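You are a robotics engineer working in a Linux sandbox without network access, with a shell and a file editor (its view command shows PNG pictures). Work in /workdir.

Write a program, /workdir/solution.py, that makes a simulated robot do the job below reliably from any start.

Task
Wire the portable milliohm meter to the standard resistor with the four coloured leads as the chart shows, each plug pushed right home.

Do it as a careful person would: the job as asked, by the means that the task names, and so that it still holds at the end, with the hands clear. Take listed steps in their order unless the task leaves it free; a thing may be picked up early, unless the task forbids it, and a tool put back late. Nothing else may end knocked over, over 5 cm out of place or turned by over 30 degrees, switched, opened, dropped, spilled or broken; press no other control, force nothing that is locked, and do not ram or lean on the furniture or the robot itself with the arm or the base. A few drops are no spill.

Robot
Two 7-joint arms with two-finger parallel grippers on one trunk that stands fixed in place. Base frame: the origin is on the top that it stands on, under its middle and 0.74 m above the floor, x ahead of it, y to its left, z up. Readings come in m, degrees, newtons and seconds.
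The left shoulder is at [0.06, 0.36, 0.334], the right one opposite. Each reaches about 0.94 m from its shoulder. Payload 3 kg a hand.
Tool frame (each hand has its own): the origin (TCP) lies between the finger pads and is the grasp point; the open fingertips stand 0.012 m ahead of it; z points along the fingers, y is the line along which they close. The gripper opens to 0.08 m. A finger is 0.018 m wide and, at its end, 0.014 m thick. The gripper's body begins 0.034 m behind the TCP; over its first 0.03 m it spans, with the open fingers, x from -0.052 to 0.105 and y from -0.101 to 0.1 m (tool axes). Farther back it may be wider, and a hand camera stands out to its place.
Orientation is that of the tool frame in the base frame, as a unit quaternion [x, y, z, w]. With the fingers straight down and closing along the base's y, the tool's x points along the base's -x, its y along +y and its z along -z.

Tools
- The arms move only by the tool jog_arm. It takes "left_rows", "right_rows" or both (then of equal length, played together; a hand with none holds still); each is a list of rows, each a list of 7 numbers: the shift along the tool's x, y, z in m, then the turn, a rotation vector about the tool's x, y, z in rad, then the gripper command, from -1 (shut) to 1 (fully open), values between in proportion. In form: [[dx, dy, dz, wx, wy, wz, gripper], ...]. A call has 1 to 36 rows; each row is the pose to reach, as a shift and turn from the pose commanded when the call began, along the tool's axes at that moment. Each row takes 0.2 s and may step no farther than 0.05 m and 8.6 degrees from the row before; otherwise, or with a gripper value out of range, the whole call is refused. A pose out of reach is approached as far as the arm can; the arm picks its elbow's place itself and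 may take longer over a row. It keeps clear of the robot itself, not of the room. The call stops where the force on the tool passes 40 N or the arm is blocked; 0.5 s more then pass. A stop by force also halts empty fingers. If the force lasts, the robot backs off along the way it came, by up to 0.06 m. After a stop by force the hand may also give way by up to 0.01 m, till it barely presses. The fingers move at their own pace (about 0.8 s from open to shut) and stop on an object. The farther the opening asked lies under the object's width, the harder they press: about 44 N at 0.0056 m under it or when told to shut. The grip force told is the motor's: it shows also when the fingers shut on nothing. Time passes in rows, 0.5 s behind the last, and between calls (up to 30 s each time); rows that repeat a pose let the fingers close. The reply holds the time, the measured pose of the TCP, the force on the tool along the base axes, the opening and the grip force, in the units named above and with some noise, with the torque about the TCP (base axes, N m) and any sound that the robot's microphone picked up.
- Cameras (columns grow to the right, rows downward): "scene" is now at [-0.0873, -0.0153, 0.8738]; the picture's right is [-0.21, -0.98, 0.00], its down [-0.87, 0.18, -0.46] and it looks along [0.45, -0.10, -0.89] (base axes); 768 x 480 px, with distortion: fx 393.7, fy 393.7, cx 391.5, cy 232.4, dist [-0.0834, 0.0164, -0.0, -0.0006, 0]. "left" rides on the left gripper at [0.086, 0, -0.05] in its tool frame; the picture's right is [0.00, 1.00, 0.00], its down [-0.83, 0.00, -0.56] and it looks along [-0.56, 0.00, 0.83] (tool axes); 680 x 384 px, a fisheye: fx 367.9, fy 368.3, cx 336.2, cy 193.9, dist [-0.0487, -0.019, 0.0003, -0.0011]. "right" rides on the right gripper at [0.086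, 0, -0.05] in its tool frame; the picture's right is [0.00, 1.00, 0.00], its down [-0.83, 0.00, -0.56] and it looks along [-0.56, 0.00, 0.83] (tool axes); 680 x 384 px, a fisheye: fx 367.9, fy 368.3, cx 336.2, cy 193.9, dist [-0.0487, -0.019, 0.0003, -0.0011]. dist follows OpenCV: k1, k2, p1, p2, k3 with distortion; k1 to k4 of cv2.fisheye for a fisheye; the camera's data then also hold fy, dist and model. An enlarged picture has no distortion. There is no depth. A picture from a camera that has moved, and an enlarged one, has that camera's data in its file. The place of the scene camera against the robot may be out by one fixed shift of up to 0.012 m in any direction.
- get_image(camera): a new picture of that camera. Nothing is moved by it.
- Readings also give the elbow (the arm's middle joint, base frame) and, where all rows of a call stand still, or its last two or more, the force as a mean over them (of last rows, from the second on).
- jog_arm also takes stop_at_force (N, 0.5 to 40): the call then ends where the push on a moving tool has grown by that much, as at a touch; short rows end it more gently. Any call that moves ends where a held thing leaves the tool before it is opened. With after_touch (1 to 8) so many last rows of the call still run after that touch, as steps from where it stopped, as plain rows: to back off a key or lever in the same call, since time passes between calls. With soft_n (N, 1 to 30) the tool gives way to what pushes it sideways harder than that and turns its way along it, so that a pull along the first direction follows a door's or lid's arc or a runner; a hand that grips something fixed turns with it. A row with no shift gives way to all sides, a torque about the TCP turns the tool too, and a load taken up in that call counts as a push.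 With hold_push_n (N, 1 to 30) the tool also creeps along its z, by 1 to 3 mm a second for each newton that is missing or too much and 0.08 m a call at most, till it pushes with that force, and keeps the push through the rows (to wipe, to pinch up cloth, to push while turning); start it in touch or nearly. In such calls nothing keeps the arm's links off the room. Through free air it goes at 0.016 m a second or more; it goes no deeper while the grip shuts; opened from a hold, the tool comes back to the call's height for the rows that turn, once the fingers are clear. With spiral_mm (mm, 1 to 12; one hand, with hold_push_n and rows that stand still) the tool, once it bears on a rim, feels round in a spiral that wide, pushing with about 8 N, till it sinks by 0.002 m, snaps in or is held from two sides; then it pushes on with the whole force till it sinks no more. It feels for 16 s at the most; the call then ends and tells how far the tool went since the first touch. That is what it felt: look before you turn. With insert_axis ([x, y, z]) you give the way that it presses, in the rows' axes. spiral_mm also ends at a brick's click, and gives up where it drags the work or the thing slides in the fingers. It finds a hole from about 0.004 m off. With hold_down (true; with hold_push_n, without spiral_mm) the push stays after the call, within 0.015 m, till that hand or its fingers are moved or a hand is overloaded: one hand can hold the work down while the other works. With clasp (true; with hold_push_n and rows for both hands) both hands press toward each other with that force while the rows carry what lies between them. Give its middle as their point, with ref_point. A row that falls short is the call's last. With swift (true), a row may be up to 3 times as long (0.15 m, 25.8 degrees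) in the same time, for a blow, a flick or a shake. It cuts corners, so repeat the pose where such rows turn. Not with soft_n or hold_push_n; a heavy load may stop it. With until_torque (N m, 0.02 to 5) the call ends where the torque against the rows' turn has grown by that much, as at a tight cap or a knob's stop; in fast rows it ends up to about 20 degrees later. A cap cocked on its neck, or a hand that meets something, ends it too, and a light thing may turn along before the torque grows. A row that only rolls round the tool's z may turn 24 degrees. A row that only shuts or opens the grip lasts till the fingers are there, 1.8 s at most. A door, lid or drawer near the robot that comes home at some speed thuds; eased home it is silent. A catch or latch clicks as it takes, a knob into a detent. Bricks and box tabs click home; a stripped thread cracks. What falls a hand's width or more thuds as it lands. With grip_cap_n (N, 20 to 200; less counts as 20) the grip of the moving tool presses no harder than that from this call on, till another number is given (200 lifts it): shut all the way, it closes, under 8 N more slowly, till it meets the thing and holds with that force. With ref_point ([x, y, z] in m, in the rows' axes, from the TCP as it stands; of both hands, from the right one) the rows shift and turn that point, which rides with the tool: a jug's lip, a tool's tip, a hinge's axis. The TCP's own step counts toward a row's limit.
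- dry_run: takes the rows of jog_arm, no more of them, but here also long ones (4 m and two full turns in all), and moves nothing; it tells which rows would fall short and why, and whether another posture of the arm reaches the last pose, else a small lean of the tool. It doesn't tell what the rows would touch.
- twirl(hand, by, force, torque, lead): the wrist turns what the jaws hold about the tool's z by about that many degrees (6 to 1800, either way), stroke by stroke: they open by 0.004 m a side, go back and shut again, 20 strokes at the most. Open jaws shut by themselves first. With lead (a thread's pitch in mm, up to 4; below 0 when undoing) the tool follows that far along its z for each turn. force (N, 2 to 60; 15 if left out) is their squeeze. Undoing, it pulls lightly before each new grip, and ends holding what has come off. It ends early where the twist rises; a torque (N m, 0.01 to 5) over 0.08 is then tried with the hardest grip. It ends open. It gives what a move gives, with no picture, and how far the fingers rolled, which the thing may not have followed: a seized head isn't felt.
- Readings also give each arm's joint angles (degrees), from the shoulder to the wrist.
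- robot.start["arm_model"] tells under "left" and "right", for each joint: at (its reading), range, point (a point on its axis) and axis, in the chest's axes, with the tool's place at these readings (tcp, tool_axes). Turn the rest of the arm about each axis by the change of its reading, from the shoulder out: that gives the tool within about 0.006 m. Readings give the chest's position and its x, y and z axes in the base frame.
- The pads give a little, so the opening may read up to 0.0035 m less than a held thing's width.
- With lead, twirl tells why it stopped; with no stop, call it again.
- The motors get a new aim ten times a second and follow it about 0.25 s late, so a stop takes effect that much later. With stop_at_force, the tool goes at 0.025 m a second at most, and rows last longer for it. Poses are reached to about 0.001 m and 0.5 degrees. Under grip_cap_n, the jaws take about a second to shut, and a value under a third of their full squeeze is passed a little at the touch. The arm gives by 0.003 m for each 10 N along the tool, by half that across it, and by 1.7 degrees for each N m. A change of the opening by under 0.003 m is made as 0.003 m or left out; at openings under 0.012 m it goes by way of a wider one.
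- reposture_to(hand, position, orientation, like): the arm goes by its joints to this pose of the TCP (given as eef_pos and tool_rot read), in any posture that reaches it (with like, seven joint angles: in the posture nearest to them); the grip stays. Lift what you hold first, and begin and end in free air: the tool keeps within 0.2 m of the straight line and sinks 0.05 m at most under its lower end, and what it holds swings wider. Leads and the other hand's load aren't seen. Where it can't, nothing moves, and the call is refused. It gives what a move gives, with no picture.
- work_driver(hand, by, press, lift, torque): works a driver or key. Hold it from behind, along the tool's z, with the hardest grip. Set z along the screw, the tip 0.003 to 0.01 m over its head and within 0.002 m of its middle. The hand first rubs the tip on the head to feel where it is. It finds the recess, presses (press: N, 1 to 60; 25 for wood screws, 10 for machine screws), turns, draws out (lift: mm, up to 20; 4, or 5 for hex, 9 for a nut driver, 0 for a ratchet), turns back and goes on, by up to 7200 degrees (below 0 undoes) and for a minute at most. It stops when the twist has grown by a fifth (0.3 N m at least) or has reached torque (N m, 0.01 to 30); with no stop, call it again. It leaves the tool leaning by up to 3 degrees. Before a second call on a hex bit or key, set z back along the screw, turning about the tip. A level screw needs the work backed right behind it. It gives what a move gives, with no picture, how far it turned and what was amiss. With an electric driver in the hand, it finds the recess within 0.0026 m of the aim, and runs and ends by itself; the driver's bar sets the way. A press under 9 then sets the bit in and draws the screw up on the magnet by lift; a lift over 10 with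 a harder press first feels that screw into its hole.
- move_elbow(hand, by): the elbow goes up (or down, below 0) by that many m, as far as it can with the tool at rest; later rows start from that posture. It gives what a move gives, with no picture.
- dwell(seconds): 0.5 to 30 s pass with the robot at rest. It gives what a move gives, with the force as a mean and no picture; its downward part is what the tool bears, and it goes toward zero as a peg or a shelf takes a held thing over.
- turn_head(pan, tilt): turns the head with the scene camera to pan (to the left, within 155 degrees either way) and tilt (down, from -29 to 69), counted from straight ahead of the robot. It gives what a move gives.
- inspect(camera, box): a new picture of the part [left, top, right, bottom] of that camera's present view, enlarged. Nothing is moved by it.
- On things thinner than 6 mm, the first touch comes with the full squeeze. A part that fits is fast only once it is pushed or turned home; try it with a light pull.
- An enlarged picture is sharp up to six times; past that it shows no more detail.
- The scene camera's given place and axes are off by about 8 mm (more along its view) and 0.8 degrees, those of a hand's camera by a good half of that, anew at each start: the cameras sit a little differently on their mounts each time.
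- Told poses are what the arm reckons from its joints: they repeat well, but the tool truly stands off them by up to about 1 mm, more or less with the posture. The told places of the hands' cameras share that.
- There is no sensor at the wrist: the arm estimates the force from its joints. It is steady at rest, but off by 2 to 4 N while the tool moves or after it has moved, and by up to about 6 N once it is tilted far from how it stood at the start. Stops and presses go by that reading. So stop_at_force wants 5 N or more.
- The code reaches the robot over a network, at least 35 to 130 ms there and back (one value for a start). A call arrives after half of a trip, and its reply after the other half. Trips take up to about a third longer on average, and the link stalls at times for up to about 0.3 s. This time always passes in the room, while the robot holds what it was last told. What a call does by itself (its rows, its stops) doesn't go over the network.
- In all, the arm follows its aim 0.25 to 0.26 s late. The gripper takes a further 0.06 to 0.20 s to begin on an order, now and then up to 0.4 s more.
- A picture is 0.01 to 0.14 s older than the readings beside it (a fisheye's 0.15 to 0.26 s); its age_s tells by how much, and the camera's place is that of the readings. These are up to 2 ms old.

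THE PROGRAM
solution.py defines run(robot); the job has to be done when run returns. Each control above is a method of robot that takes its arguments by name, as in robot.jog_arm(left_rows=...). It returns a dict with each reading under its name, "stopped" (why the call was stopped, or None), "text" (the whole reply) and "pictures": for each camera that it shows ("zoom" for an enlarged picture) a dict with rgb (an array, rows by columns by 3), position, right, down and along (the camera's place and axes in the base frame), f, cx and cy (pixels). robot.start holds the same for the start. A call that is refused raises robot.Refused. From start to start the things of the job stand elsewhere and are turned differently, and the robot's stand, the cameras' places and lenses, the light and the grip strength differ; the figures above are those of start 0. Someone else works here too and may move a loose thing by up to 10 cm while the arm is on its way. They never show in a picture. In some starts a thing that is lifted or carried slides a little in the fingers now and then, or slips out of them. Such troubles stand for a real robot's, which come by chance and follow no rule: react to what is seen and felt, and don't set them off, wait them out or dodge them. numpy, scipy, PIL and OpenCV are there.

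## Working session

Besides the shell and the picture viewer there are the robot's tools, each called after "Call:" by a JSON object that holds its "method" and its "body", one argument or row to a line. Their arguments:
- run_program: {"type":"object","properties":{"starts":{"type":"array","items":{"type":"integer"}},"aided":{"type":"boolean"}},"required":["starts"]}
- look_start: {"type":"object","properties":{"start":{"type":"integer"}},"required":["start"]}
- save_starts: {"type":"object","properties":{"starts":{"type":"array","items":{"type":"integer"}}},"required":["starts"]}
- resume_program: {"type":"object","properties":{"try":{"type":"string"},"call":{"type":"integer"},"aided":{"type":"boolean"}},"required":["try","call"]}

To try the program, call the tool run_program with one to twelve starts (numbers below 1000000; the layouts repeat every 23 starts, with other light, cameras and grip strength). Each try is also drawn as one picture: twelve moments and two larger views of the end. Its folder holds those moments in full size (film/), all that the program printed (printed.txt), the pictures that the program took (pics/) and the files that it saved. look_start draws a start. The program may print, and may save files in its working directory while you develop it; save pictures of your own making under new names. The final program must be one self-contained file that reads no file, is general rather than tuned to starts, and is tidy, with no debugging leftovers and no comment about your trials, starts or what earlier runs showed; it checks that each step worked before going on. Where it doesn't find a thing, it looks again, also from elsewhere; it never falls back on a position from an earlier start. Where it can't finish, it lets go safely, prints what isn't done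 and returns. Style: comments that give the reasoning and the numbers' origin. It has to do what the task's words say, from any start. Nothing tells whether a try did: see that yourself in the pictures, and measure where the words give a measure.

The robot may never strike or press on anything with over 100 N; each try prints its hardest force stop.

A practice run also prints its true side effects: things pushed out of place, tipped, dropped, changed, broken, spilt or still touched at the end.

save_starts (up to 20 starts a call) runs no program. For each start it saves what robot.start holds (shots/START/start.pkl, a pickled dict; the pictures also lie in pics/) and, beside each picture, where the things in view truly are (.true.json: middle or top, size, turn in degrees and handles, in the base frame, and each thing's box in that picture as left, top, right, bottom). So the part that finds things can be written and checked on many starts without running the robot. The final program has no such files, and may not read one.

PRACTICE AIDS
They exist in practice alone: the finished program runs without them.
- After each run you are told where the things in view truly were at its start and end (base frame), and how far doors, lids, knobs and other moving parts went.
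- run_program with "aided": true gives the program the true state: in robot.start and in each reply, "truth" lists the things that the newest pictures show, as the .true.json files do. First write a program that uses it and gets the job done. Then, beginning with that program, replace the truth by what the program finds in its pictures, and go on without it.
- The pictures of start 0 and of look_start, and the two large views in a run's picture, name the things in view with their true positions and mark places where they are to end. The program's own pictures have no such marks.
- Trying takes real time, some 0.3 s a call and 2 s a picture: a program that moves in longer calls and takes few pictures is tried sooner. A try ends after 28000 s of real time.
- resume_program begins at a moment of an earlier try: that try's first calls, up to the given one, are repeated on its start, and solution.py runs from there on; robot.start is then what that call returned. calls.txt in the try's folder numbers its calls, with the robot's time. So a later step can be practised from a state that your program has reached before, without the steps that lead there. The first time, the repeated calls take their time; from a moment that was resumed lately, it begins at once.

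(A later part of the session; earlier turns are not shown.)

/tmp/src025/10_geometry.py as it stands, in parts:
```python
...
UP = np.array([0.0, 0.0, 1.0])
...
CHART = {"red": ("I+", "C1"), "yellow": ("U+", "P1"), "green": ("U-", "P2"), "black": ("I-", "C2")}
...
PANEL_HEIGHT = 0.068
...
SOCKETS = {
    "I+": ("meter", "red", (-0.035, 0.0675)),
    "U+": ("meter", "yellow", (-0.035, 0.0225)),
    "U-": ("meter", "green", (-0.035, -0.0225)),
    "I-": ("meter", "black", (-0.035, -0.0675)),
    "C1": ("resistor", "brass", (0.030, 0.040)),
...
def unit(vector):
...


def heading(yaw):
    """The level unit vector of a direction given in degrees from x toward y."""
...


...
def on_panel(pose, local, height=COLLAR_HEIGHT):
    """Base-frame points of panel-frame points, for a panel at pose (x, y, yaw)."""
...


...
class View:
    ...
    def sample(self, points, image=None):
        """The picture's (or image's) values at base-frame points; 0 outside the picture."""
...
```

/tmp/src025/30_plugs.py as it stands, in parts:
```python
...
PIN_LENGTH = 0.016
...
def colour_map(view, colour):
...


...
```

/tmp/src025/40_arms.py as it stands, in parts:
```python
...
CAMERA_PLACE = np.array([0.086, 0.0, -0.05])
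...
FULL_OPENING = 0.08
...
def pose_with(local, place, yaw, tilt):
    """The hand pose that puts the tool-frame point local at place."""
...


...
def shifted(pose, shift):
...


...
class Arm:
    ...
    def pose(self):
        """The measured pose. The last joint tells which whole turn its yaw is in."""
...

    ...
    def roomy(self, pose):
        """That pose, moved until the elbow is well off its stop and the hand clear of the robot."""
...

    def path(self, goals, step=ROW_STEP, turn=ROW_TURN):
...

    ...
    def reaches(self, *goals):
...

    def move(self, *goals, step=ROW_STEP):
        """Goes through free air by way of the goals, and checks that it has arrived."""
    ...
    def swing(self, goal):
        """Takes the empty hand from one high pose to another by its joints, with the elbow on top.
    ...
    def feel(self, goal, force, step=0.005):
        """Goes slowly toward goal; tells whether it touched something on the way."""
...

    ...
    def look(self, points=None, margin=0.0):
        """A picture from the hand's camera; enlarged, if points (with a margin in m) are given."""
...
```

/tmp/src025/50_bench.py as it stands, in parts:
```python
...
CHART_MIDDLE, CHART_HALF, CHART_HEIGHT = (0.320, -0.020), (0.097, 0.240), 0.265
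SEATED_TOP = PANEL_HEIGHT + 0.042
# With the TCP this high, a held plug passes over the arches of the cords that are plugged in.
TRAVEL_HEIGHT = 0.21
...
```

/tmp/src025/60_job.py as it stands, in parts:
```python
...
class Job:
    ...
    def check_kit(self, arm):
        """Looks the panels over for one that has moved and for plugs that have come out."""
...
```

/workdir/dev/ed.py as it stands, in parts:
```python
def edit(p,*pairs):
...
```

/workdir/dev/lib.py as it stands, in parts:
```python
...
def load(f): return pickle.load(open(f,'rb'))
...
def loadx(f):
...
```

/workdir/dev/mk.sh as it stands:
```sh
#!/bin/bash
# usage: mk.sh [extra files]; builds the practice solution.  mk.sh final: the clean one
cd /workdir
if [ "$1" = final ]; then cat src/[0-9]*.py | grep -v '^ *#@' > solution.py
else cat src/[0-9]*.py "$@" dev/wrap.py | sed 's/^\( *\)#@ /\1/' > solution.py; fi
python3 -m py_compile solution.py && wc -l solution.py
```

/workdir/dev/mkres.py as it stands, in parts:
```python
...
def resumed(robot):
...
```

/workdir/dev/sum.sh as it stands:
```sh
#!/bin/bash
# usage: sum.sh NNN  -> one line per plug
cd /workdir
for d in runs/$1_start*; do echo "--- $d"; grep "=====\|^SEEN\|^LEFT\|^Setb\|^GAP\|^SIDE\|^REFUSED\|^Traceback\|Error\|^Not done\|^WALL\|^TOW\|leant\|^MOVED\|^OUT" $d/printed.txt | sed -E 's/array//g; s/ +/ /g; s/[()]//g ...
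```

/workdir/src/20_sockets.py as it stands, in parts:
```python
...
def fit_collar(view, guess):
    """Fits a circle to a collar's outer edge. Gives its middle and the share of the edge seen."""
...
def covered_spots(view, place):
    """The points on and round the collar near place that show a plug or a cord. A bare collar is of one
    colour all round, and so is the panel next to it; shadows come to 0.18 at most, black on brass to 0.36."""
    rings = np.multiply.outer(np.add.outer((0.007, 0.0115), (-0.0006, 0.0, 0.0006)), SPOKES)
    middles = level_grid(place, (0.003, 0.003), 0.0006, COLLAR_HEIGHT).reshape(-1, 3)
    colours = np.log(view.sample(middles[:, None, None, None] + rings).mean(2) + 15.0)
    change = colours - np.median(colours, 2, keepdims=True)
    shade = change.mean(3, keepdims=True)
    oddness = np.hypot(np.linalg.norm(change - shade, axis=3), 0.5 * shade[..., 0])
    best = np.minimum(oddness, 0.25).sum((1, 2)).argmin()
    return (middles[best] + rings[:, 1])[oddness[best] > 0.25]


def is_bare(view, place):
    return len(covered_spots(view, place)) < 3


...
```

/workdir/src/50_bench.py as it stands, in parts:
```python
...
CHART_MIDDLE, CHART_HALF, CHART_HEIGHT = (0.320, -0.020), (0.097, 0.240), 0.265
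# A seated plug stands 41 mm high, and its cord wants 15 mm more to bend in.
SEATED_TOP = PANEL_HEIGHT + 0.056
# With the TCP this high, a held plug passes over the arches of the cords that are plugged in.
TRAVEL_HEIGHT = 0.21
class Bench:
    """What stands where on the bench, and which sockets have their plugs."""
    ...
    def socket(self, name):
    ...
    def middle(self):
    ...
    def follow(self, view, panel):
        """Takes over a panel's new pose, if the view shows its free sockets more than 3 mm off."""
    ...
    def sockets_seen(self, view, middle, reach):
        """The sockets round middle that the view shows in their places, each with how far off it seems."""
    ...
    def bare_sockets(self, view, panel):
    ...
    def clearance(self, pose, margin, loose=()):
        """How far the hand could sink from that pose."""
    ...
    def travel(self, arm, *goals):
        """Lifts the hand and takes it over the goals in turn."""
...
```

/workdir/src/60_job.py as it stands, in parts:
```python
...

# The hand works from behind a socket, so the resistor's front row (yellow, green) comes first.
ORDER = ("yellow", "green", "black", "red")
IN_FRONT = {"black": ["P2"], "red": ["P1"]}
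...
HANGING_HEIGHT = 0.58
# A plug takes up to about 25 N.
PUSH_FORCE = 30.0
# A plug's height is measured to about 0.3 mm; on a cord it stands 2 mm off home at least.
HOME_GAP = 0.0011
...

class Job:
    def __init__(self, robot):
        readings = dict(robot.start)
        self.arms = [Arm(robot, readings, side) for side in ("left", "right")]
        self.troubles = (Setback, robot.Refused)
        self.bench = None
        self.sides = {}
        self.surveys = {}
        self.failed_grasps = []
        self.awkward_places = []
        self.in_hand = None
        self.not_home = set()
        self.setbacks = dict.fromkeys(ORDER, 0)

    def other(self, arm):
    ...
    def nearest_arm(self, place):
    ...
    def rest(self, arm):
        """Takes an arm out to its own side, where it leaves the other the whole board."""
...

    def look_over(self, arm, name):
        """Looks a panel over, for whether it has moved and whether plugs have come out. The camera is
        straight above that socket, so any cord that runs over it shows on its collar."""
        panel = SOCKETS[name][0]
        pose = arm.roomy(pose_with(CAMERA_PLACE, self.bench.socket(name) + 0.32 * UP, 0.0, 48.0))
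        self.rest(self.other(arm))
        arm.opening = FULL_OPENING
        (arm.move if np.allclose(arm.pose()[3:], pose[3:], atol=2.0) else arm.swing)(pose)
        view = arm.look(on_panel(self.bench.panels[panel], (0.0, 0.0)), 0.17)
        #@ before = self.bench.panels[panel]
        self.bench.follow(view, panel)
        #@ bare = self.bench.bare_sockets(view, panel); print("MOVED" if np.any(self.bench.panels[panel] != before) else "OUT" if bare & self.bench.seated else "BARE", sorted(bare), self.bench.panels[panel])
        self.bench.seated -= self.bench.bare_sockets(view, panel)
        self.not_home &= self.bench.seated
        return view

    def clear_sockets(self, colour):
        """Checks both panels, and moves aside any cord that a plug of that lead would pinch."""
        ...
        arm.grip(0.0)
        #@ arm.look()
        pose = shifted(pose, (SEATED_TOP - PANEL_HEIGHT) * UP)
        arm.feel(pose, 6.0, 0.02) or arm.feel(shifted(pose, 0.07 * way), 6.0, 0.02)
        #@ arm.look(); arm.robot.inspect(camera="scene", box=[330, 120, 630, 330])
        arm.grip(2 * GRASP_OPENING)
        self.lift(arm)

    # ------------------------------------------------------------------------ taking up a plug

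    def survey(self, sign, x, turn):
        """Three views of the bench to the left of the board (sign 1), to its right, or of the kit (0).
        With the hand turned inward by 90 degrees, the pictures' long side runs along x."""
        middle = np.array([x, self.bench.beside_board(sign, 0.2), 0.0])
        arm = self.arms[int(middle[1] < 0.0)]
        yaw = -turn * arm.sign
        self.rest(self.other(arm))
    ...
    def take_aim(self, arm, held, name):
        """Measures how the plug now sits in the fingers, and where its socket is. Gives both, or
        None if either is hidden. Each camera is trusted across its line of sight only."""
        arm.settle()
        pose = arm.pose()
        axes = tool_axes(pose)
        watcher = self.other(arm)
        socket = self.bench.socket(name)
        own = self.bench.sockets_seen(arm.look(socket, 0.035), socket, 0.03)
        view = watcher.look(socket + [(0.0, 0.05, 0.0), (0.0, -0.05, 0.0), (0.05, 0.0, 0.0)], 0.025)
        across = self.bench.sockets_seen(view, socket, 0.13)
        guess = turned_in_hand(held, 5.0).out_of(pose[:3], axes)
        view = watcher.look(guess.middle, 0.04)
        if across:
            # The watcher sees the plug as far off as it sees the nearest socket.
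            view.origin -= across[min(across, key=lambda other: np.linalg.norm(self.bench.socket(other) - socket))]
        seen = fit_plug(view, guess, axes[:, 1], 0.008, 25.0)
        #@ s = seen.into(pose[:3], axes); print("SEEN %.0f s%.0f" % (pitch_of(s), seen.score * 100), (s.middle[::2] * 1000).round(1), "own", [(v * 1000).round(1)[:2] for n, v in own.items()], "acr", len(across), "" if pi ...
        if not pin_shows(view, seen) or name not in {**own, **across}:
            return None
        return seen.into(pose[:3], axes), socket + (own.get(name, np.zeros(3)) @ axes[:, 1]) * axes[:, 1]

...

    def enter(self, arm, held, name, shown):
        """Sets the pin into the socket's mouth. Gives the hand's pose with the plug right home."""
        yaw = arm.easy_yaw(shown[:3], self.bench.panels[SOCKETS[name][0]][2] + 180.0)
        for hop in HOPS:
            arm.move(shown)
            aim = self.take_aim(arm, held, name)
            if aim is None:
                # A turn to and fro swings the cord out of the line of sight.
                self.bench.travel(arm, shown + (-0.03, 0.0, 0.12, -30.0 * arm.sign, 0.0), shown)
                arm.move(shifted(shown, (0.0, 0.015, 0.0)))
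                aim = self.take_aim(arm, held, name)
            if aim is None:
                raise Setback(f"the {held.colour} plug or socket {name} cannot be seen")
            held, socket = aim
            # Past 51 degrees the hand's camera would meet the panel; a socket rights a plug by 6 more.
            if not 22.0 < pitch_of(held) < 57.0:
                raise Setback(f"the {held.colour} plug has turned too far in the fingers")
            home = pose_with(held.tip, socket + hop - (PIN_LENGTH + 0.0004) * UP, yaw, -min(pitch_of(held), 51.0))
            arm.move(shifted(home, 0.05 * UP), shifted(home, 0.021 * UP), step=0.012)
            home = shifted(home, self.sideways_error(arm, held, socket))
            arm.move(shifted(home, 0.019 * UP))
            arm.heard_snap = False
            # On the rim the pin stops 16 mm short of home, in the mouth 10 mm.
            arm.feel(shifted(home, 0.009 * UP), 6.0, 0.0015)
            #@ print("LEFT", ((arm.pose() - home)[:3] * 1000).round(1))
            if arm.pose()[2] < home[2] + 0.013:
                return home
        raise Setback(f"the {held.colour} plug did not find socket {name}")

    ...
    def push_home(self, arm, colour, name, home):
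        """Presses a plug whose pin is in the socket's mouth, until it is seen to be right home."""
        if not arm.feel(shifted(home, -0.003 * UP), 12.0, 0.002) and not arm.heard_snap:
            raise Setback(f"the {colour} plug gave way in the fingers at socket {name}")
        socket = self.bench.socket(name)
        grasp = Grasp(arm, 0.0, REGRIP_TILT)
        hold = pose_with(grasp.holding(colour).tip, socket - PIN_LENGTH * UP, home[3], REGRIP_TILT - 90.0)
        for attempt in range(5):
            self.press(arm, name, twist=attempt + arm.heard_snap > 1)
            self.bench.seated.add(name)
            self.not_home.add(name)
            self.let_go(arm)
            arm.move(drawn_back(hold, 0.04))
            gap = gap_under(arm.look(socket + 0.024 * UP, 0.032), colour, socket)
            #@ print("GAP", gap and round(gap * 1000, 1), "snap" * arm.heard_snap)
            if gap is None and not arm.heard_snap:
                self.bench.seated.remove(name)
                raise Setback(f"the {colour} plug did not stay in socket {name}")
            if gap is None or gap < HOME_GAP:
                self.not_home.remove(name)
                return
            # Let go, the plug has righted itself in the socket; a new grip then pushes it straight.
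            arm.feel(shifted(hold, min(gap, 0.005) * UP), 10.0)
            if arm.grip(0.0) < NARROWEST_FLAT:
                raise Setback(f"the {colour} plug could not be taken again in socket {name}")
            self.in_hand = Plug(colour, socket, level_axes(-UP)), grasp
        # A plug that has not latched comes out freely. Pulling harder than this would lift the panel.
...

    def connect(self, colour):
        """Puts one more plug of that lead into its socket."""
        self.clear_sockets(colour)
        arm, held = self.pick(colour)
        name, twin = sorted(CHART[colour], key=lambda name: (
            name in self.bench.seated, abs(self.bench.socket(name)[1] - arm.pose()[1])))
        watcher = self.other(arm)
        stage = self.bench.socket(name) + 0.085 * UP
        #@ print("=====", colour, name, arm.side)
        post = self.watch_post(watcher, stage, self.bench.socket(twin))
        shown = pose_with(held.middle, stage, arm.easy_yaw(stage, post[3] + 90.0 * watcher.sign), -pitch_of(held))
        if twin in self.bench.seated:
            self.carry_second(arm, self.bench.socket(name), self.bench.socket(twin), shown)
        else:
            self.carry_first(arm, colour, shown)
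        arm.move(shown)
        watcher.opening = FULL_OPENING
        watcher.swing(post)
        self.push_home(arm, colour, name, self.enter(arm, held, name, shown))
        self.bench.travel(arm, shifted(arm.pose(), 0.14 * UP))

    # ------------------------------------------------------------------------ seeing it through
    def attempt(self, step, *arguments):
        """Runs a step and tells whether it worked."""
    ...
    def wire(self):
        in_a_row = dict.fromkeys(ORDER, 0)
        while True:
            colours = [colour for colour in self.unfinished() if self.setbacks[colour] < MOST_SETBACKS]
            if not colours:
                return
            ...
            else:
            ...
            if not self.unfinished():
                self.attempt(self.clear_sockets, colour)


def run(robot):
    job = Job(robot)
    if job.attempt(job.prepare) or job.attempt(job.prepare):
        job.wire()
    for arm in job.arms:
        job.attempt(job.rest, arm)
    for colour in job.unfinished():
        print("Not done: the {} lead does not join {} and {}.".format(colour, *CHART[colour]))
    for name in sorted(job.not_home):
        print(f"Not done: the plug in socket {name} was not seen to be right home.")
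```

View /tmp/m1.png

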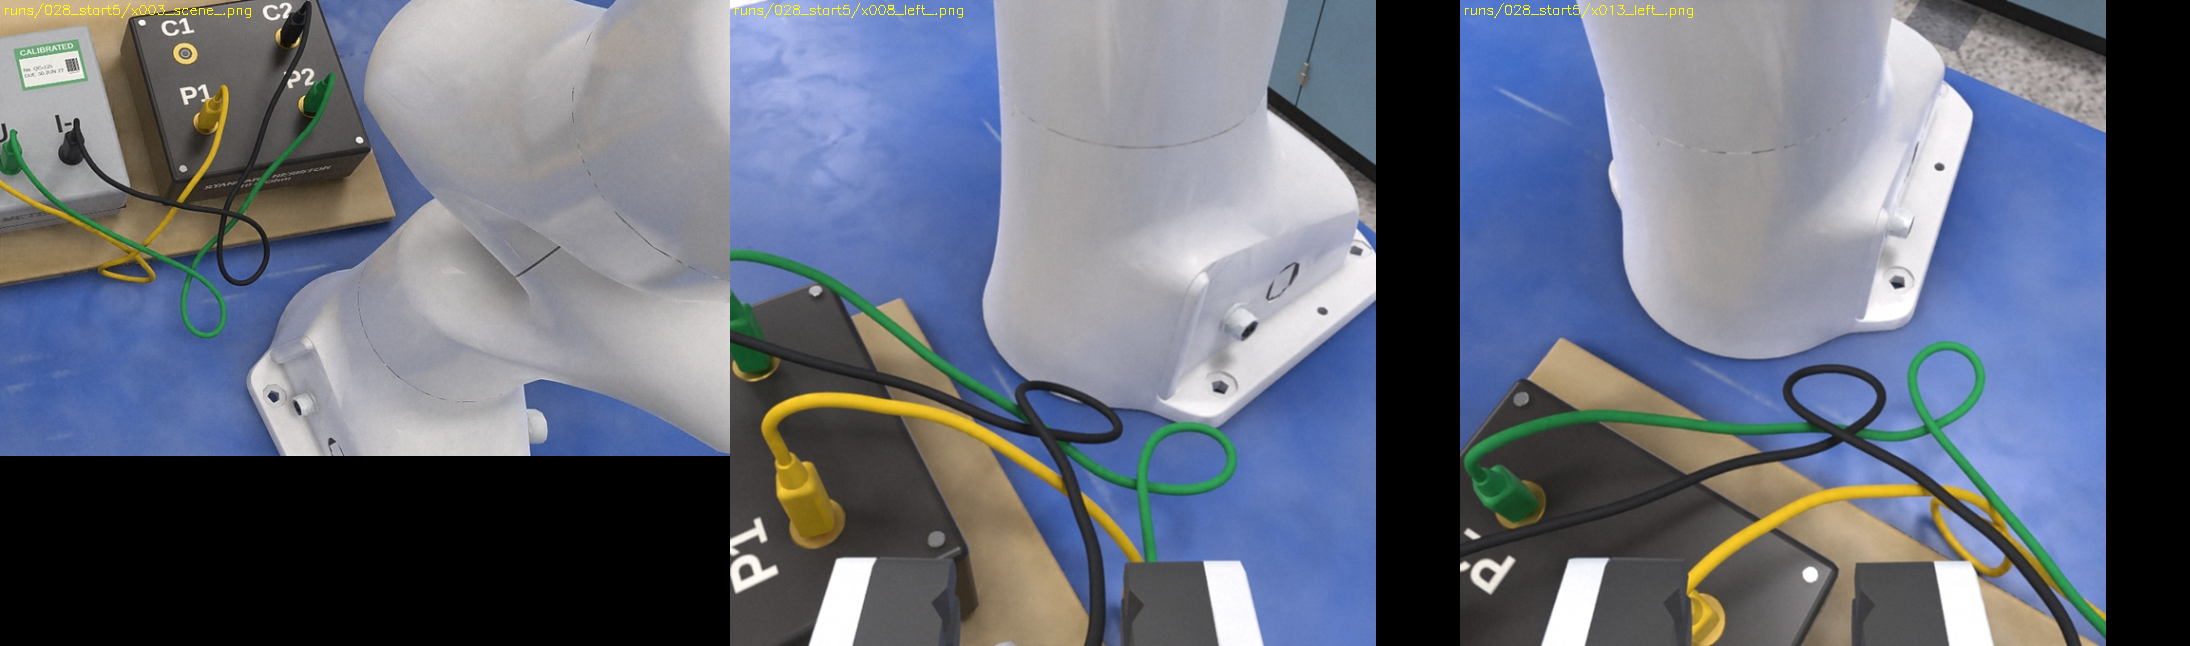

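```bash
cd /workdir/dev && cat > /tmp/t.py <<'EOF'
from lib import *
vs=[loadx('../runs/028_start5/'+f)['view'] for f in ('x008_left_.png','x013_left_.png')]
sc=loadx('../runs/028_start5/x003_scene_.png')['view']
g=np.stack(np.meshgrid(np.arange(0.06,0.19,0.001),np.arange(-0.34,-0.2,0.001),np.arange(0.01,0.2,0.001),indexing='ij'),-1).astype(np.float32)
for c in ('black','green'):
    m=np.min([v.sample(g.reshape(-1,g.shape[2],3),colour_map(v,c)) for v in vs],0)
    ms=sc.sample(g.reshape(-1,g.shape[2],3),cv2.dilate(colour_map(sc,c),np.ones((35,35))))
    p=g.reshape(-1,g.shape[2],3)[(m>0.7)&(ms>0.7)]
    r=np.hypot(p[:,0]-0.06,p[:,1]+0.36)
    o=np.argsort(r)
    print(c,len(p)); print(np.c_[p[o],r[o]][:400:30])
EOF
PYTHONPATH=. python3 /tmp/t.py; cd ..; cat > /tmp/body.py <<'EOF'
def run(robot):
    job = resumed(robot)
    left, right = job.arms
    right.swing(np.array([*(right.base + 0.45 * heading(-10.0)+0.1*UP), -10.0, 0.0]))
    robot.get_image(camera="scene")
EOF
python3 dev/mkres.py /tmp/x.py /tmp/body.py runs/025_start13/x416_right_check_kit.pkl runs/025_start21/x468_left_check_kit.pkl runs/025_start5/x890_right_check_kit.pkl; bash dev/mk.sh /tmp/x.py
```

```text
1598 solution.pyTraceback (most recent call last):
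  File "/tmp/t.py", line 1, in <module>
    from lib import *
  File "/workdir/dev/lib.py", line 2, in <module>
    for f in sorted(glob.glob('/workdir/src/[0-9]*.py')): exec(compile(open(f).read(),f,'exec'))
                                                          ~~~~^^^^^^^^^^^^^^^^^^^^^^^^^^^^^^^^^^
  File "/workdir/src/10_geometry.py", line 3, in <module>
    import cv2
ModuleNotFoundError: No module named 'cv2'
```

Call:
{"method": "resume_program", "body": {
  "try": "025_start5",
  "call": 891,
  "aided": true
}}

```text
start 5: the program ran to its end; ended at 1323 s after 4 calls; force stops 0; side effects: kelvin black lead is still touched; picture: runs/029_start5/film.png
truly, at the start (base frame, m): yellow test lead middle [0.235, 0.277, 0.003]; yellow banana plug middle [0.093, 0.215, 0.006], turned -59.0 degrees; yellow banana plug middle [0.114, 0.18, 0.006], turned -59.0 degrees; red test lead middle [0.41, 0.195, 0.003]; red banana plug middle [0.28, 0.254, 0.006], turned -84.0 degrees; red banana plug middle [0.284, 0.214, 0.006], turned -84.0 degrees; black test lead middle [0.331, -0.59, 0.003]; black banana plug middle [0.178, -0.561, 0.006], turned -93.0 degrees; black banana plug middle [0.176, -0.601, 0.006], turned -93.0 degrees; green test lead middle [0.41, -0.679, 0.003]; green banana plug middle [0.262, -0.634, 0.006], turned -99.0 degrees; green banana plug middle [0.255, -0.673, 0.006], turned -99.0 degrees; wiring chart middle [0.591, -0.157, 0.133], turned -89.0 degrees; standard resistor middle [0.267, -0.31, 0.04], turned -90.0 degrees; four-wire kit board middle [0.322, -0.19, 0.006], turned -90.0 degrees; portable milliohm meter middle [0.267, -0.1, 0.04], turned -90.0 degrees
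truly, at the end (base frame, m): yellow test lead middle [0.181, -0.187, 0.083]; yellow banana plug middle [0.24, -0.27, 0.075], turned -103.0 degrees; yellow banana plug middle [0.232, -0.078, 0.075], turned 113.0 degrees; red test lead middle [0.21, 0.09, 0.049]; red banana plug middle [0.335, 0.222, 0.007], turned -69.0 degrees; red banana plug middle [0.232, -0.033, 0.075], turned 88.0 degrees; black test lead middle [0.194, -0.26, 0.1]; black banana plug middle [0.233, -0.168, 0.075], turned 10.0 degrees; black banana plug middle [0.298, -0.35, 0.075], turned 75.0 degrees; green test lead middle [0.169, -0.23, 0.089]; green banana plug middle [0.232, -0.123, 0.075], turned -79.0 degrees; green banana plug middle [0.24, -0.35, 0.075], turned 71.0 degrees
```

```bash
cd /workdir/dev && echo $PYTHONPATH; cp /tmp/t.py t33.py && python3 t33.py
```

```text
black 25567
[[ 0.124  -0.289   0.036   0.0956]
 [ 0.123  -0.285   0.04    0.0979]
 [ 0.135  -0.296   0.011   0.0986]
 [ 0.127  -0.287   0.043   0.0991]
 [ 0.115  -0.277   0.031   0.0996]
 [ 0.114  -0.276   0.029   0.0999]
 [ 0.113  -0.275   0.03    0.1002]
 [ 0.128  -0.286   0.045   0.1005]
 [ 0.136  -0.294   0.015   0.1007]
 [ 0.113  -0.274   0.029   0.101 ]
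 [ 0.122  -0.28    0.043   0.1012]
 [ 0.136  -0.293   0.012   0.1013]
 [ 0.114  -0.274   0.031   0.1015]
 [ 0.131  -0.287   0.051   0.1018]]
green 12945
[[ 0.097  -0.249   0.047   0.117 ]
 [ 0.103  -0.25    0.05    0.1181]
 [ 0.096  -0.247   0.052   0.1186]
 [ 0.1    -0.248   0.054   0.1189]
 [ 0.095  -0.246   0.049   0.1193]
 [ 0.099  -0.247   0.056   0.1195]
 [ 0.105  -0.249   0.054   0.1198]
 [ 0.103  -0.248   0.053   0.12  ]
 [ 0.095  -0.245   0.051   0.1202]
 [ 0.096  -0.245   0.051   0.1205]
 [ 0.085  -0.242   0.04    0.1206]
 [ 0.081  -0.241   0.034   0.1208]
 [ 0.087  -0.242   0.044   0.121 ]
 [ 0.104  -0.247   0.056   0.1213]]
```

```bash
cd /workdir/dev && cat > t33.py <<'EOF'
from lib import *
vs=[loadx('../runs/028_start5/'+f)['view'] for f in ('x003_scene_.png','x008_left_.png','x013_left_.png')]
def tri(px):
    A=np.zeros((3,3));b=np.zeros(3)
    for v,p,o in zip(vs,px,(0,730,1460)):
        d=unit(v.axes@np.append((np.array([p[0]-o,p[1]])/0.95-v.centre)/v.focal,1)); P=np.eye(3)-np.outer(d,d); A+=P; b+=P@v.origin
    p=np.linalg.solve(A,b); return p, np.hypot(p[0]-.06,p[1]+.36)
print('black cross',tri([(225,210),(1047,433),(1845,428)]))
print('black centre',tri([(244,252),(1068,410),(1834,395)]))
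print('black tip',tri([(243,284),(1085,392),(1834,368)]))
print('green centre',tri([(204,305),(1188,457),(1946,380)]))
print('green tip',tri([(206,335),(1205,430),(1950,345)]))
EOF
python3 t33.py
```

```text
black cross (array([ 0.1609, -0.2566,  0.0907]), np.float64(0.1444528512764909))
black centre (array([ 0.1396, -0.2726,  0.0619]), np.float64(0.11815864414843956))
black tip (array([ 0.1231, -0.2784,  0.0473]), np.float64(0.10312153953054937))
green centre (array([ 0.1083, -0.2353,  0.0563]), np.float64(0.13373040401801045))
green tip (array([ 0.09  , -0.2397,  0.0484]), np.float64(0.12397180658184866))
```

```bash
cd /workdir/dev && cat > t34.py <<'EOF'
from lib import *
d=load('../runs/025_start5/x890_right_check_kit.pkl')
for t in d['truth']:
    if 'lead' in t['name']: print(t)
best=[]
for f in glob.glob('../runs/0[12]*/x*.pkl'):
    for t in load(f).get('truth') or []:
        if 'banana' in t['name'] and 0<t['centre'][2]<0.02:
            c=np.array(t['centre']); r=np.hypot(c[0]-.06,abs(c[1])-.36)
            if r<0.125: best.append((round(r,3),tuple(t['centre']),t['yaw'],f.split('/')[2]))
print(sorted(set(best))[:10])
EOF
python3 t34.py
```

```text
{'name': 'yellow test lead', 'centre': [0.18, -0.186, 0.083], 'corners': [[0.24, -0.271, 0.12], [0.232, -0.078, 0.106], [0.195, -0.108, 0.119], [0.145, -0.214, 0.019]], 'top_z': 0.134}
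{'name': 'red test lead', 'centre': [0.215, -0.169, 0.13], 'corners': [[0.299, -0.272, 0.125], [0.232, -0.033, 0.106], [0.199, -0.067, 0.15], [0.242, -0.268, 0.126]], 'top_z': 0.164}
{'name': 'black test lead', 'centre': [0.194, -0.264, 0.098], 'corners': [[0.298, -0.35, 0.106], [0.232, -0.166, 0.125], [0.123, -0.262, 0.049], [0.136, -0.29, 0.049]], 'top_z': 0.132}
{'name': 'green test lead', 'centre': [0.17, -0.229, 0.089], 'corners': [[0.24, -0.35, 0.106], [0.232, -0.122, 0.125], [0.095, -0.226, 0.052], [0.096, -0.245, 0.052]], 'top_z': 0.131}
[(np.float64(0.111), (0.15, -0.425, 0.006), -108.0, '022_start11'), (np.float64(0.111), (0.16, -0.409, 0.006), -54.0, '013_start2'), (np.float64(0.112), (0.151, -0.426, 0.006), -117.0, '022_start11'), (np.float64(0.112), (0.151, -0.426, 0.006), -117.0, '024_start11'), (np.float64(0.112), (0.151, -0.426, 0.006), -117.0, '025_start11'), (np.float64(0.112), (0.161, -0.408, 0.006), -63.0, '013_start2'), (np.float64(0.112), (0.161, -0.408, 0.006), -63.0, '021_start2'), (np.float64(0.112), (0.172, 0.368, 0.006), -88.0, '022_start14'), (np.float64(0.115), (0.143, -0.44, 0.006), -86.0, '011_start0'), (np.float64(0.115), (0.143, -0.44, 0.006), -86.0, '012_start0')]
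```

```bash
cd /workdir/dev && cat > t34.py <<'EOF'
from lib import *
low=[]
for run in sorted(sum([glob.glob(p) for p in sys.argv[1:]],[])):
    fs=sorted(glob.glob(run+'/x*.pkl'),key=lambda f:int(os.path.basename(f)[1:].split('_')[0])); last={}; kit=None
    for f in fs:
        d=load(f)
        if d['bench']: kit=d['bench']['kit']
        for t in d.get('truth') or []:
            if 'test lead' in t['name']:
                c=np.array(t['corners']); r=np.hypot(c[:,0]-.06,abs(c[:,1])-.36); last[t['name'][0]]=(r.min(),c[c[:,0].argmin()],c[:,0].max()); low.append((round(float(r.min()),3),tuple(c[r.argmin()].tolist())))
    if kit is not None: print(run[8:],kit[:2].round(2),' '.join('%s r%.3f (%3d %4d %3d) b%d |'%(k,v[0],*(1000*(v[1]-[kit[0],kit[1],0])),1000*(v[2]-kit[0])) for k,v in sorted(last.items())))
print(sorted(set(low))[:25])
EOF
python3 t34.py '../runs/025*' '../runs/022*' '../runs/021*'
```

```text
021_start2 [0.32 0.05] b r0.255 ( -1 -405   5) b186 | g r0.327 ( 28 -600   6) b263 | r r0.231 (-37  386   6) b201 | y r0.255 ( -5  355   6) b216 |
021_start4 [ 0.32 -0.05] b r0.333 (  3 -516   6) b210 | g r0.366 ( 81 -552   7) b135 | r r0.218 (-43  368   6) b190 | y r0.332 (-183  737 269) b-111 |
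021_start5 [ 0.27 -0.1 ] b r0.252 (-59 -497   6) b173 | g r0.345 ( 19 -572   6) b253 | r r0.260 ( 37  371   6) b238 | y r0.162 (-83  354   6) b142 |
022_start1 [0.27 0.05] b r0.208 (-137 -193  28) b30 | g r0.230 (-145 -141   3) b-27 | r r0.298 (-153  -80 106) b30 | y r0.300 (-143  -52  20) b-27 |
022_start11 [0.32 0.05] b r0.191 (-102 -202  28) b30 | g r0.232 (-93  -30 111) b-27 | r r0.330 (-45   52 132) b32 | y r0.332 (-148  -62   9) b-27 |
022_start12 [0.32 0.05] b r0.242 (-120 -189  64) b30 | g r0.277 (-161 -127  34) b-27 | r r0.327 (-154  -82 113) b29 | y r0.331 (-170  -90  27) b-28 |
022_start14 [0.32 0.05] b r0.261 (-76  -83  94) b32 | g r0.229 (-107  -33  98) b-26 | r r0.329 (-150  -81  98) b32 | y r0.297 (-121   46 102) b-25 |
022_start15 [ 0.32 -0.  ] b r0.225 (-112 -187  10) b31 | g r0.245 (-147 -123  21) b-26 | r r0.286 (-149  -76 117) b32 | y r0.292 (-148  -58   9) b-25 |
022_start16 [ 0.32 -0.05] b r0.228 (-78  -85  83) b31 | g r0.175 (-178 -136  58) b-26 | r r0.298 (-34   63 106) b45 | y r0.236 (-108    7 114) b-32 |
022_start18 [0.32 0.05] b r0.283 ( 24 -440   7) b202 | g r0.274 (-164 -129  41) b-26 | r r0.283 (-112   65 115) b32 | y r0.332 (-172  -80  34) b-26 |
022_start19 [ 0.27 -0.1 ] b r0.265 (-64 -483   3) b141 | g r0.111 (-181 -137  70) b-27 | r r0.231 (-90    6 130) b30 | y r0.158 (-89   25 101) b-28 |
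022_start20 [0.32 0.05] b r0.280 (-99  -68  80) b30 | g r0.267 (-147 -166  28) b-28 | r r0.277 (-108   77  85) b29 | y r0.331 (-149  -59   8) b-29 |
022_start22 [0.32 0.05] b r0.301 ( 31 -327  10) b142 | g r0.236 (-64 -274  91) b61 | r r0.267 (-125   77 116) b31 | y r0.332 (-151  -23  60) b-28 |
022_start5 [ 0.27 -0.1 ] b r0.105 (-142 -166  42) b33 | g r0.113 (-172 -151  46) b-24 | r r0.185 (-103 -105  88) b33 | y r0.184 (-158  -81  17) b-24 |
022_start8 [0.32 0.05] b r0.237 (-119 -216  44) b32 | g r0.274 (-167 -131  44) b-25 | r r0.329 (-139  -72 149) b32 | y r0.334 (-159  -63  18) b-25 |
025_start0 [0.32 0.05] b r0.262 (-145 -172  61) b30 | g r0.267 (-68  -41 122) b-28 | r r0.329 (-138  -76  71) b29 | y r0.332 (-83   18  55) b-23 |
025_start1 [0.27 0.05] b r0.227 (-138 -169  34) b29 | g r0.233 (-68  -44 127) b-28 | r r0.298 (-146  -77 135) b31 | y r0.299 (-157  -59  30) b-28 |
025_start11 [0.32 0.05] b r0.246 (-132 -197  72) b30 | g r0.266 (-71  -40 131) b-27 | r r0.330 (-133  -77  74) b30 | y r0.305 (-85 -158 103) b-27 |
025_start13 [0.32 0.05] b r0.290 (-153 -138  39) b30 | g r0.258 (-65 -236 109) b-27 | r r0.319 (-73   50 115) b31 | y r0.283 (-97   76  78) b-27 |
025_start17 [0.32 0.05] b r0.291 (-116 -155  37) b29 | g r0.277 (-167 -124  43) b-27 | r r0.320 (-48   68 150) b30 | y r0.322 (-122 -117  20) b-27 |
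025_start19 [ 0.27 -0.1 ] b r0.181 (-91 -116 149) b29 | g r0.118 (-89 -260 104) b-27 | r r0.195 (-82   63  90) b30 | y r0.166 (-172  -72  37) b-29 |
025_start21 [ 0.27 -0.1 ] b r0.177 (-52  -70 119) b65 | g r0.120 (-172 -123  48) b-27 | r r0.242 (-47   71 145) b17 | y r0.169 (-127 -111  18) b-27 |
025_start3 [0.32 0.05] b r0.313 (-94 -109 116) b29 | g r0.278 (-160 -148  44) b-27 | r r0.330 (-148  -78 140) b30 | y r0.321 (-127 -116  21) b-28 |
025_start5 [ 0.27 -0.1 ] b r0.103 (-143 -161  49) b31 | g r0.121 (-171 -125  52) b-26 | r r0.204 (-67   33 150) b32 | y r0.169 (-121 -113  19) b-26 |
025_start7 [ 0.27 -0.1 ] b r0.124 (-144 -152  40) b29 | g r0.163 (-45 -242 136) b-28 | r r0.183 (-103 -109  78) b30 | y r0.199 (-82   11 124) b-28 |
025_start8 [0.32 0.05] b r0.231 (-155 -177  50) b30 | g r0.278 (-160 -148  41) b-26 | r r0.330 (-145  -67 124) b30 | y r0.331 (-148  -63  10) b-26 |
025_start9 [0.32 0.  ] b r0.198 (-152 -176  56) b30 | g r0.228 (-165 -129  47) b-27 | r r0.315 (-98   67 102) b29 | y r0.282 (-158  -67  13) b-28 |
[(0.081, (0.133, -0.326, 0.014)), (0.096, (0.145, -0.405, 0.058)), (0.098, (0.153, -0.392, 0.111)), (0.099, (0.155, -0.389, 0.119)), (0.099, (0.158, -0.372, 0.046)), (0.101, (0.158, -0.336, 0.09)), (0.102, (0.158, -0.387, 0.084)), (0.103, (0.134, -0.288, 0.057)), (0.103, (0.136, -0.29, 0.049)), (0.103, (0.159, -0.387, 0.084)), (0.103, (0.161, -0.382, 0.096)), (0.104, (0.124, -0.278, 0.053)), (0.104, (0.134, -0.287, 0.058)), (0.104, (0.138, -0.291, 0.04)), (0.104, (0.138, -0.291, 0.041)), (0.104, (0.138, -0.291, 0.042)), (0.104, (0.158, -0.395, 0.029)), (0.104, (0.161, -0.337, 0.121)), (0.105, (0.125, -0.278, 0.053)), (0.105, (0.137, -0.289, 0.056)), (0.105, (0.137, -0.289, 0.057)), (0.105, (0.138, -0.29, 0.042)), (0.105, (0.139, -0.291, 0.038)), (0.105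, (0.139, -0.291, 0.039)), (0.105, (0.139, -0.291, 0.046))]
```

```bash
cd /workdir/dev && cat > e1.py <<'EOF'
from ed import edit
edit('50_bench.py', ('''# A seated plug stands 41 mm high, and its cord wants 15 mm more to bend in.
SEATED_TOP = PANEL_HEIGHT + 0.056
''','SEATED_TOP = PANEL_HEIGHT + 0.042\n'))
edit('60_job.py', (('    def look_over(self, arm, name):', '    # ------------------------------------------------------------------------ taking up'), '''    def check_kit(self, colour):
        """Looks for a panel that has moved and for plugs that have come out. The camera goes straight
        above each socket of that lead, so that any cord which runs over one shows on its collar."""
        arm = self.nearest_arm(np.mean([self.bench.socket(name) for name in CHART[colour]], 0))
        self.rest(self.other(arm))
        arm.opening = FULL_OPENING
        for name, go in zip(CHART[colour], (arm.swing, arm.move)):
            panel = SOCKETS[name][0]
            go(arm.roomy(pose_with(CAMERA_PLACE, self.bench.socket(name) + 0.32 * UP, 0.0, 48.0)))
            view = arm.look(on_panel(self.bench.panels[panel], (0.0, 0.0)), 0.17)
            #@ before = self.bench.panels[panel]
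            self.bench.follow(view, panel)
            #@ bare = self.bench.bare_sockets(view, panel); print("MOVED" if np.any(self.bench.panels[panel] != before) else "OUT" if bare & self.bench.seated else "BARE", sorted(bare), self.bench.panels[panel])
            self.bench.seated -= self.bench.bare_sockets(view, panel)
            self.crossings[name] = covered_spots(view, self.bench.socket(name))
        self.not_home &= self.bench.seated

'''),
('        self.clear_sockets(colour)\n', '        self.check_kit(colour)\n'),
('self.attempt(self.clear_sockets, colour)', 'self.attempt(self.check_kit, colour)'),
('        self.not_home = set()\n', '        self.crossings = {}\n        self.not_home = set()\n'),
('''# The hand works from behind a socket, so the resistor's front row (yellow, green) comes first.
ORDER = ("yellow", "green", "black", "red")''', '''# The hand works from behind a socket, so the resistor's front row (green, yellow) comes first. Green
# lies lowest, or its slack and black's would stand out as far as the right arm's foot.
ORDER = ("green", "yellow", "black", "red")'''),
('''        own = self.bench.sockets_seen(arm.look(socket, 0.035), socket, 0.03)
''', '''        view = arm.look(socket, 0.035)
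        own = self.bench.sockets_seen(view, socket, 0.03)
        collar, share = fit_collar(view, socket + own.get(name, 0.0))
        if share > 0.4:
            own[name] = collar - socket
            if not is_bare(view, collar):
                self.crossings[name] = covered_spots(view, collar)
'''),
('''    def enter(self, arm, held, name, shown):
''', '''    def plough(self, arm, home, spots):
        """Pushes a cord that runs over the socket aside with the plug, its pin 2 mm clear of the panel.
        Coming straight down, the plug would pinch that cord."""
        way = np.cross(UP, np.linalg.svd(spots - spots.mean(0))[2][0])
        way *= np.copysign(1.0, way @ spots.mean(0))
        low = shifted(home, (PIN_LENGTH + 0.002) * UP)
        start, end = ([low, *itertools.takewhile(lambda pose: self.bench.clearance(pose, 0.002) > 0.0,
                                                 np.linspace(low, shifted(low, reach * way), 10))][-1]
                      for reach in (-0.018, 0.045))
        #@ print("PLOUGH", len(spots), (spots.mean(0) * 1000).round(1), ((start - low)[:2] * 1000).round(), ((end - low)[:2] * 1000).round())
        arm.move(shifted(start, 0.05 * UP))
        if not arm.feel(start, 6.0):
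            arm.feel(end, 6.0)
        #@ self.other(arm).look(home[:3], 0.06)
        arm.move(shifted(arm.pose(), 0.003 * UP), shifted(home, 0.021 * UP), step=0.008)

    def enter(self, arm, held, name, shown):
'''),
('''            arm.move(shifted(home, 0.05 * UP), shifted(home, 0.021 * UP), step=0.012)
''', '''            if len(self.crossings[name]):
                self.plough(arm, home, self.crossings[name])
            else:
                arm.move(shifted(home, 0.05 * UP), shifted(home, 0.021 * UP), step=0.012)
'''),
('''        if not arm.feel(shifted(home, -0.003 * UP), 12.0, 0.002) and not arm.heard_snap:''',
 '''        if not arm.feel(shifted(home, -0.005 * UP), 9.0, 0.002) and not arm.heard_snap:'''),
('''            if gap is None or gap < HOME_GAP:''', '''            if gap is None or gap < (HOME_GAP if arm.heard_snap else HOME_GAP / 3):'''),
('''    def connect(self, colour):
''', '''    def withdraw(self, arm):
        """Lifts the hand higher than a cord between two sockets reaches. One that has caught on it
        would drag the panels along, so the hand feels for that, and tips it off."""
        start = arm.pose()
        for turn in (0.0, 45.0, -45.0, 90.0, -90.0):
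            if not arm.feel(shifted(arm.pose(), (CORD_REACH - arm.pose()[2]) * UP), 8.0, 0.02):
                return
            #@ print("SNAG")
            arm.opening = FULL_OPENING
            arm.move(np.array([*start[:2], TRAVEL_HEIGHT - 0.04, start[3] + turn, 0.0]))
        raise Entangled(f"a cord has caught on the {arm.side} hand")

    def connect(self, colour):
'''),
('''        self.bench.travel(arm, shifted(arm.pose(), 0.14 * UP))
''', '''        self.withdraw(arm)
'''),
('''# A plug takes up to about 25 N.
''', '''# Drawn up between two sockets 0.19 m apart, a cord is taut at 0.34 m.
CORD_REACH = 0.35
# A plug takes up to about 25 N.
'''),
('''class Job:
''', '''class Entangled(Exception):
    """A hand cannot leave without dragging the kit along."""


class Job:
'''),
('''    if job.attempt(job.prepare) or job.attempt(job.prepare):
        job.wire()
    for arm in job.arms:
        job.attempt(job.rest, arm)
''', '''    try:
        if job.attempt(job.prepare) or job.attempt(job.prepare):
            job.wire()
        for arm in job.arms:
            job.attempt(job.rest, arm)
    except Entangled as trouble:
        print(f"Not done: {trouble}.")
'''))
edit('20_sockets.py', ('''    """The points on and round the collar near place that show a plug or a cord. A bare collar is of one
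    colour all round, and so is the panel next to it; shadows come to 0.18 at most, black on brass to 0.36."""''',
'''    """Where a plug or a cord shows on and round the collar near place, from its middle. A bare collar is
    of one colour all round, and so is the panel next to it; shadows come to 0.18, black on brass to 0.36."""'''),
('''    return (middles[best] + rings[:, 1])[oddness[best] > 0.25]
''', '''    spots = rings[:, 1][oddness[best] > 0.25]
    # A cord is three spots wide.
    return spots if len(spots) >= 3 else spots[:0]
'''), ('return len(covered_spots(view, place)) < 3', 'return not len(covered_spots(view, place))'))
EOF
python3 e1.py; cat > t35.py <<'EOF'
from lib import *
n=0
for run in sorted(glob.glob(sys.argv[1])):
    out=[]; name=None
    for l in open(run+'/printed.txt'):
        if l.startswith('====='): name,side=l.split()[2:4]
        if name and l.strip().endswith(side+'_take_aim'):
            f=run+'/'+l.split()[-1]+'.png'; d=loadx(f); s=Bench(d['bench']['panels']); v=d['view']; so=s.socket(name)
            own=s.sockets_seen(v,so,0.03); c,sh=fit_collar(v,so+own.get(name,0.0)); k=len(covered_spots(v,c)); n+=1
            if k or sh<0.7: out.append('%s:%s k%d s%.2f'%(l.split()[-1][:4],name,k,sh))
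    print(run,out[:14])
print(n)
EOF
python3 t35.py '../runs/025*'; cd ..; cat > /tmp/body.py <<'EOF'
def run(robot):
    job = resumed(robot)
    job.wire()
    for arm in job.arms:
        job.attempt(job.rest, arm)
MOST_SETBACKS = 3
EOF
python3 dev/mkres.py /tmp/x.py /tmp/body.py runs/025_start13/x416_right_check_kit.pkl runs/025_start21/x468_left_check_kit.pkl; bash dev/mk.sh /tmp/x.py; sed -i 's/\^TOW\\|/^TOW\\|^PLOUGH\\|^SNAG\\|/' dev/sum.sh
```

```text
../runs/025_start0 []
../runs/025_start1 []
../runs/025_start11 ['x559:I+ k3 s1.00']
../runs/025_start13 ['x333:U- k11 s0.85', 'x521:I+ k33 s0.73', 'x532:I+ k35 s0.77', 'x542:I+ k36 s0.73']
../runs/025_start17 []
../runs/025_start19 ['x504:C1 k12 s0.85']
../runs/025_start21 ['x496:C1 k20 s0.75', 'x503:C1 k21 s0.73', 'x551:C1 k23 s0.75', 'x558:C1 k23 s0.77', 'x606:C1 k25 s0.75', 'x613:C1 k24 s0.81', 'x661:C1 k24 s0.75', 'x668:C1 k25 s0.75', 'x716:C1 k20 s0.75', 'x723:C1 k24 s0.77', 'x771:C1 k20 s0.81', 'x778:C1 k24 s0.77', 'x826:C1 k25 s0.79', 'x833:C1 k23 s0.79']
../runs/025_start3 []
../runs/025_start5 []
../runs/025_start7 []
../runs/025_start8 []
../runs/025_start9 []
129
1614 solution.py
```

Call:
{"method": "resume_program", "body": {
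  "try": "025_start13",
  "call": 412,
  "aided": true
}}

```text
start 13: the program ran to its end; ended at 896 s after 186 calls; force stops 0; side effects: none; picture: runs/030_start13/film.png
truly, at the start (base frame, m): yellow test lead middle [0.324, 0.391, 0.003]; yellow banana plug middle [0.186, 0.436, 0.006], turned -117.0 degrees; yellow banana plug middle [0.168, 0.401, 0.006], turned -117.0 degrees; red test lead middle [0.45, 0.352, 0.003]; red banana plug middle [0.315, 0.364, 0.006], turned -112.0 degrees; red banana plug middle [0.3, 0.326, 0.006], turned -112.0 degrees; black test lead middle [0.492, -0.541, 0.003]; black banana plug middle [0.372, -0.436, 0.006], turned -125.0 degrees; black banana plug middle [0.357, -0.474, 0.006], turned -120.0 degrees; green test lead middle [0.463, -0.564, 0.004]; green banana plug middle [0.315, -0.516, 0.006], turned -102.0 degrees; green banana plug middle [0.309, -0.555, 0.006], turned -102.0 degrees; wiring chart middle [0.642, 0.058, 0.133], turned -89.0 degrees; notebook middle [0.635, 0.405, 0.007], turned 2.0 degrees; standard resistor middle [0.317, -0.16, 0.04], turned -90.0 degrees; portable milliohm meter middle [0.317, 0.05, 0.04], turned -90.0 degrees
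truly, at the end (base frame, m): yellow test lead middle [0.268, 0.031, 0.093]; yellow banana plug middle [0.283, 0.072, 0.075], turned 87.0 degrees; yellow banana plug middle [0.29, -0.12, 0.075], turned 178.0 degrees; red test lead middle [0.314, 0.015, 0.111]; red banana plug middle [0.348, -0.12, 0.075], turned -90.0 degrees; red banana plug middle [0.283, 0.118, 0.075], turned 90.0 degrees; black test lead middle [0.24, -0.089, 0.085]; black banana plug middle [0.347, -0.2, 0.075], turned 88.0 degrees; black banana plug middle [0.283, -0.017, 0.075], turned 180.0 degrees; green test lead middle [0.224, -0.09, 0.075]; green banana plug middle [0.282, 0.028, 0.075], turned 93.0 degrees; green banana plug middle [0.289, -0.2, 0.075], turned 86.0 degrees
```

Call:
{"method": "resume_program", "body": {
  "try": "025_start21",
  "call": 464,
  "aided": true
}}

```text
start 21: the program ran to its end; ended at 807 s after 85 calls; force stops 0; side effects: none; picture: runs/031_start21/film.png
truly, at the start (base frame, m): yellow test lead middle [0.251, 0.188, 0.003]; yellow banana plug middle [0.106, 0.241, 0.006], turned -103.0 degrees; yellow banana plug middle [0.097, 0.202, 0.006], turned -103.0 degrees; red test lead middle [0.328, 0.291, 0.003]; red banana plug middle [0.184, 0.234, 0.007], turned -61.0 degrees; red banana plug middle [0.202, 0.199, 0.006], turned -61.0 degrees; black test lead middle [0.346, -0.614, 0.003]; black banana plug middle [0.204, -0.547, 0.006], turned -104.0 degrees; black banana plug middle [0.195, -0.588, 0.006], turned -106.0 degrees; green test lead middle [0.219, -0.59, 0.003]; green banana plug middle [0.068, -0.629, 0.006], turned -68.0 degrees; green banana plug middle [0.084, -0.666, 0.006], turned -68.0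 degrees; wiring chart middle [0.589, -0.15, 0.133], turned -90.0 degrees; portable milliohm meter middle [0.267, -0.1, 0.04], turned -90.0 degrees; four-wire kit board middle [0.322, -0.19, 0.006], turned -90.0 degrees; notebook middle [0.585, 0.255, 0.007], turned 2.0 degrees
truly, at the end (base frame, m): yellow test lead middle [0.18, -0.185, 0.084]; yellow banana plug middle [0.239, -0.27, 0.075], turned -94.0 degrees; yellow banana plug middle [0.232, -0.078, 0.075], turned 97.0 degrees; red test lead middle [0.212, -0.169, 0.109]; red banana plug middle [0.297, -0.271, 0.075], turned -91.0 degrees; red banana plug middle [0.232, -0.033, 0.075], turned 92.0 degrees; black test lead middle [0.265, -0.294, 0.093]; black banana plug middle [0.297, -0.35, 0.075], turned 90.0 degrees; black banana plug middle [0.232, -0.168, 0.075], turned 91.0 degrees; green test lead middle [0.167, -0.235, 0.09]; green banana plug middle [0.232, -0.123, 0.075], turned 2.0 degrees; green banana plug middle [0.239, -0.35, 0.075], turned 87.0 degrees
truly, parts that move: tumble drum turns from 0 (shut) to 360 (open) degrees: 0 at the start, 0 to 0 on the way, 0 at the end
```

```bash
cd /workdir && bash dev/sum.sh 030 600; bash dev/sum.sh 031 600; python3 dev/mont.py /tmp/m1.png 4 0.65 $(ls runs/030_start13/x*{plough,sideways_error}.png runs/031_start21/x*{plough,sideways_error}.png | sort -V)
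```

```text
--- runs/030_start13

 black I- right;SEEN 41 s51 [0.6 15.2] own [[0.1, -1.1]] acr 1 ;PLOUGH 19 [-0.9 1. 0.] [16. -7.] [-41. 18.];SIDE 0.2 1.8 0.9 True;LEFT [0.2 -0.1 11.2];GAP -0.2 snap;
 red I+ left;SEEN 48 s52 [1.3 14.7] own [[0.5, 0.2]] acr 1 ;PLOUGH 31 [0.7 -2.9 0.] [3. 18.] [-2. -10.];SIDE -0.2 0.6 0.69 True;LEFT [-0.4 -0.1 10.8];GAP 0.0 snap;
 red C1 left;SEEN 41 s53 [1.1 14.2] own [[-0.1, 0.4]] acr 0 ;SIDE -0.0 0.6 0.65 True;LEFT [0.6 -0.1 10.3];GAP -0.1 snap;WALL 561 SIM 896.2;

--- runs/031_start21

 red C1 left;SEEN 46 s51 [2. 11.7] own [[-1.4, -0.9]] acr 0 ;PLOUGH 22 [-2.8 -3.7 0.] [15. 10.] [-37. -26.];SIDE -0.2 0.0 0.17 True;LEFT [-0.1 -0.3 16.1];SEEN 53 s51 [3.4 11.4] own [[-0.9, -0.8]] acr 0 ;PLOUGH 10 [-7.1 -8. 0.] [12. 14.] [-30. -34.];SIDE 1.5 0.1 0.23 True;LEFT [0.1 0.2 10.4];GAP 0.5 snap;WALL 303 SIM 807.4;
```

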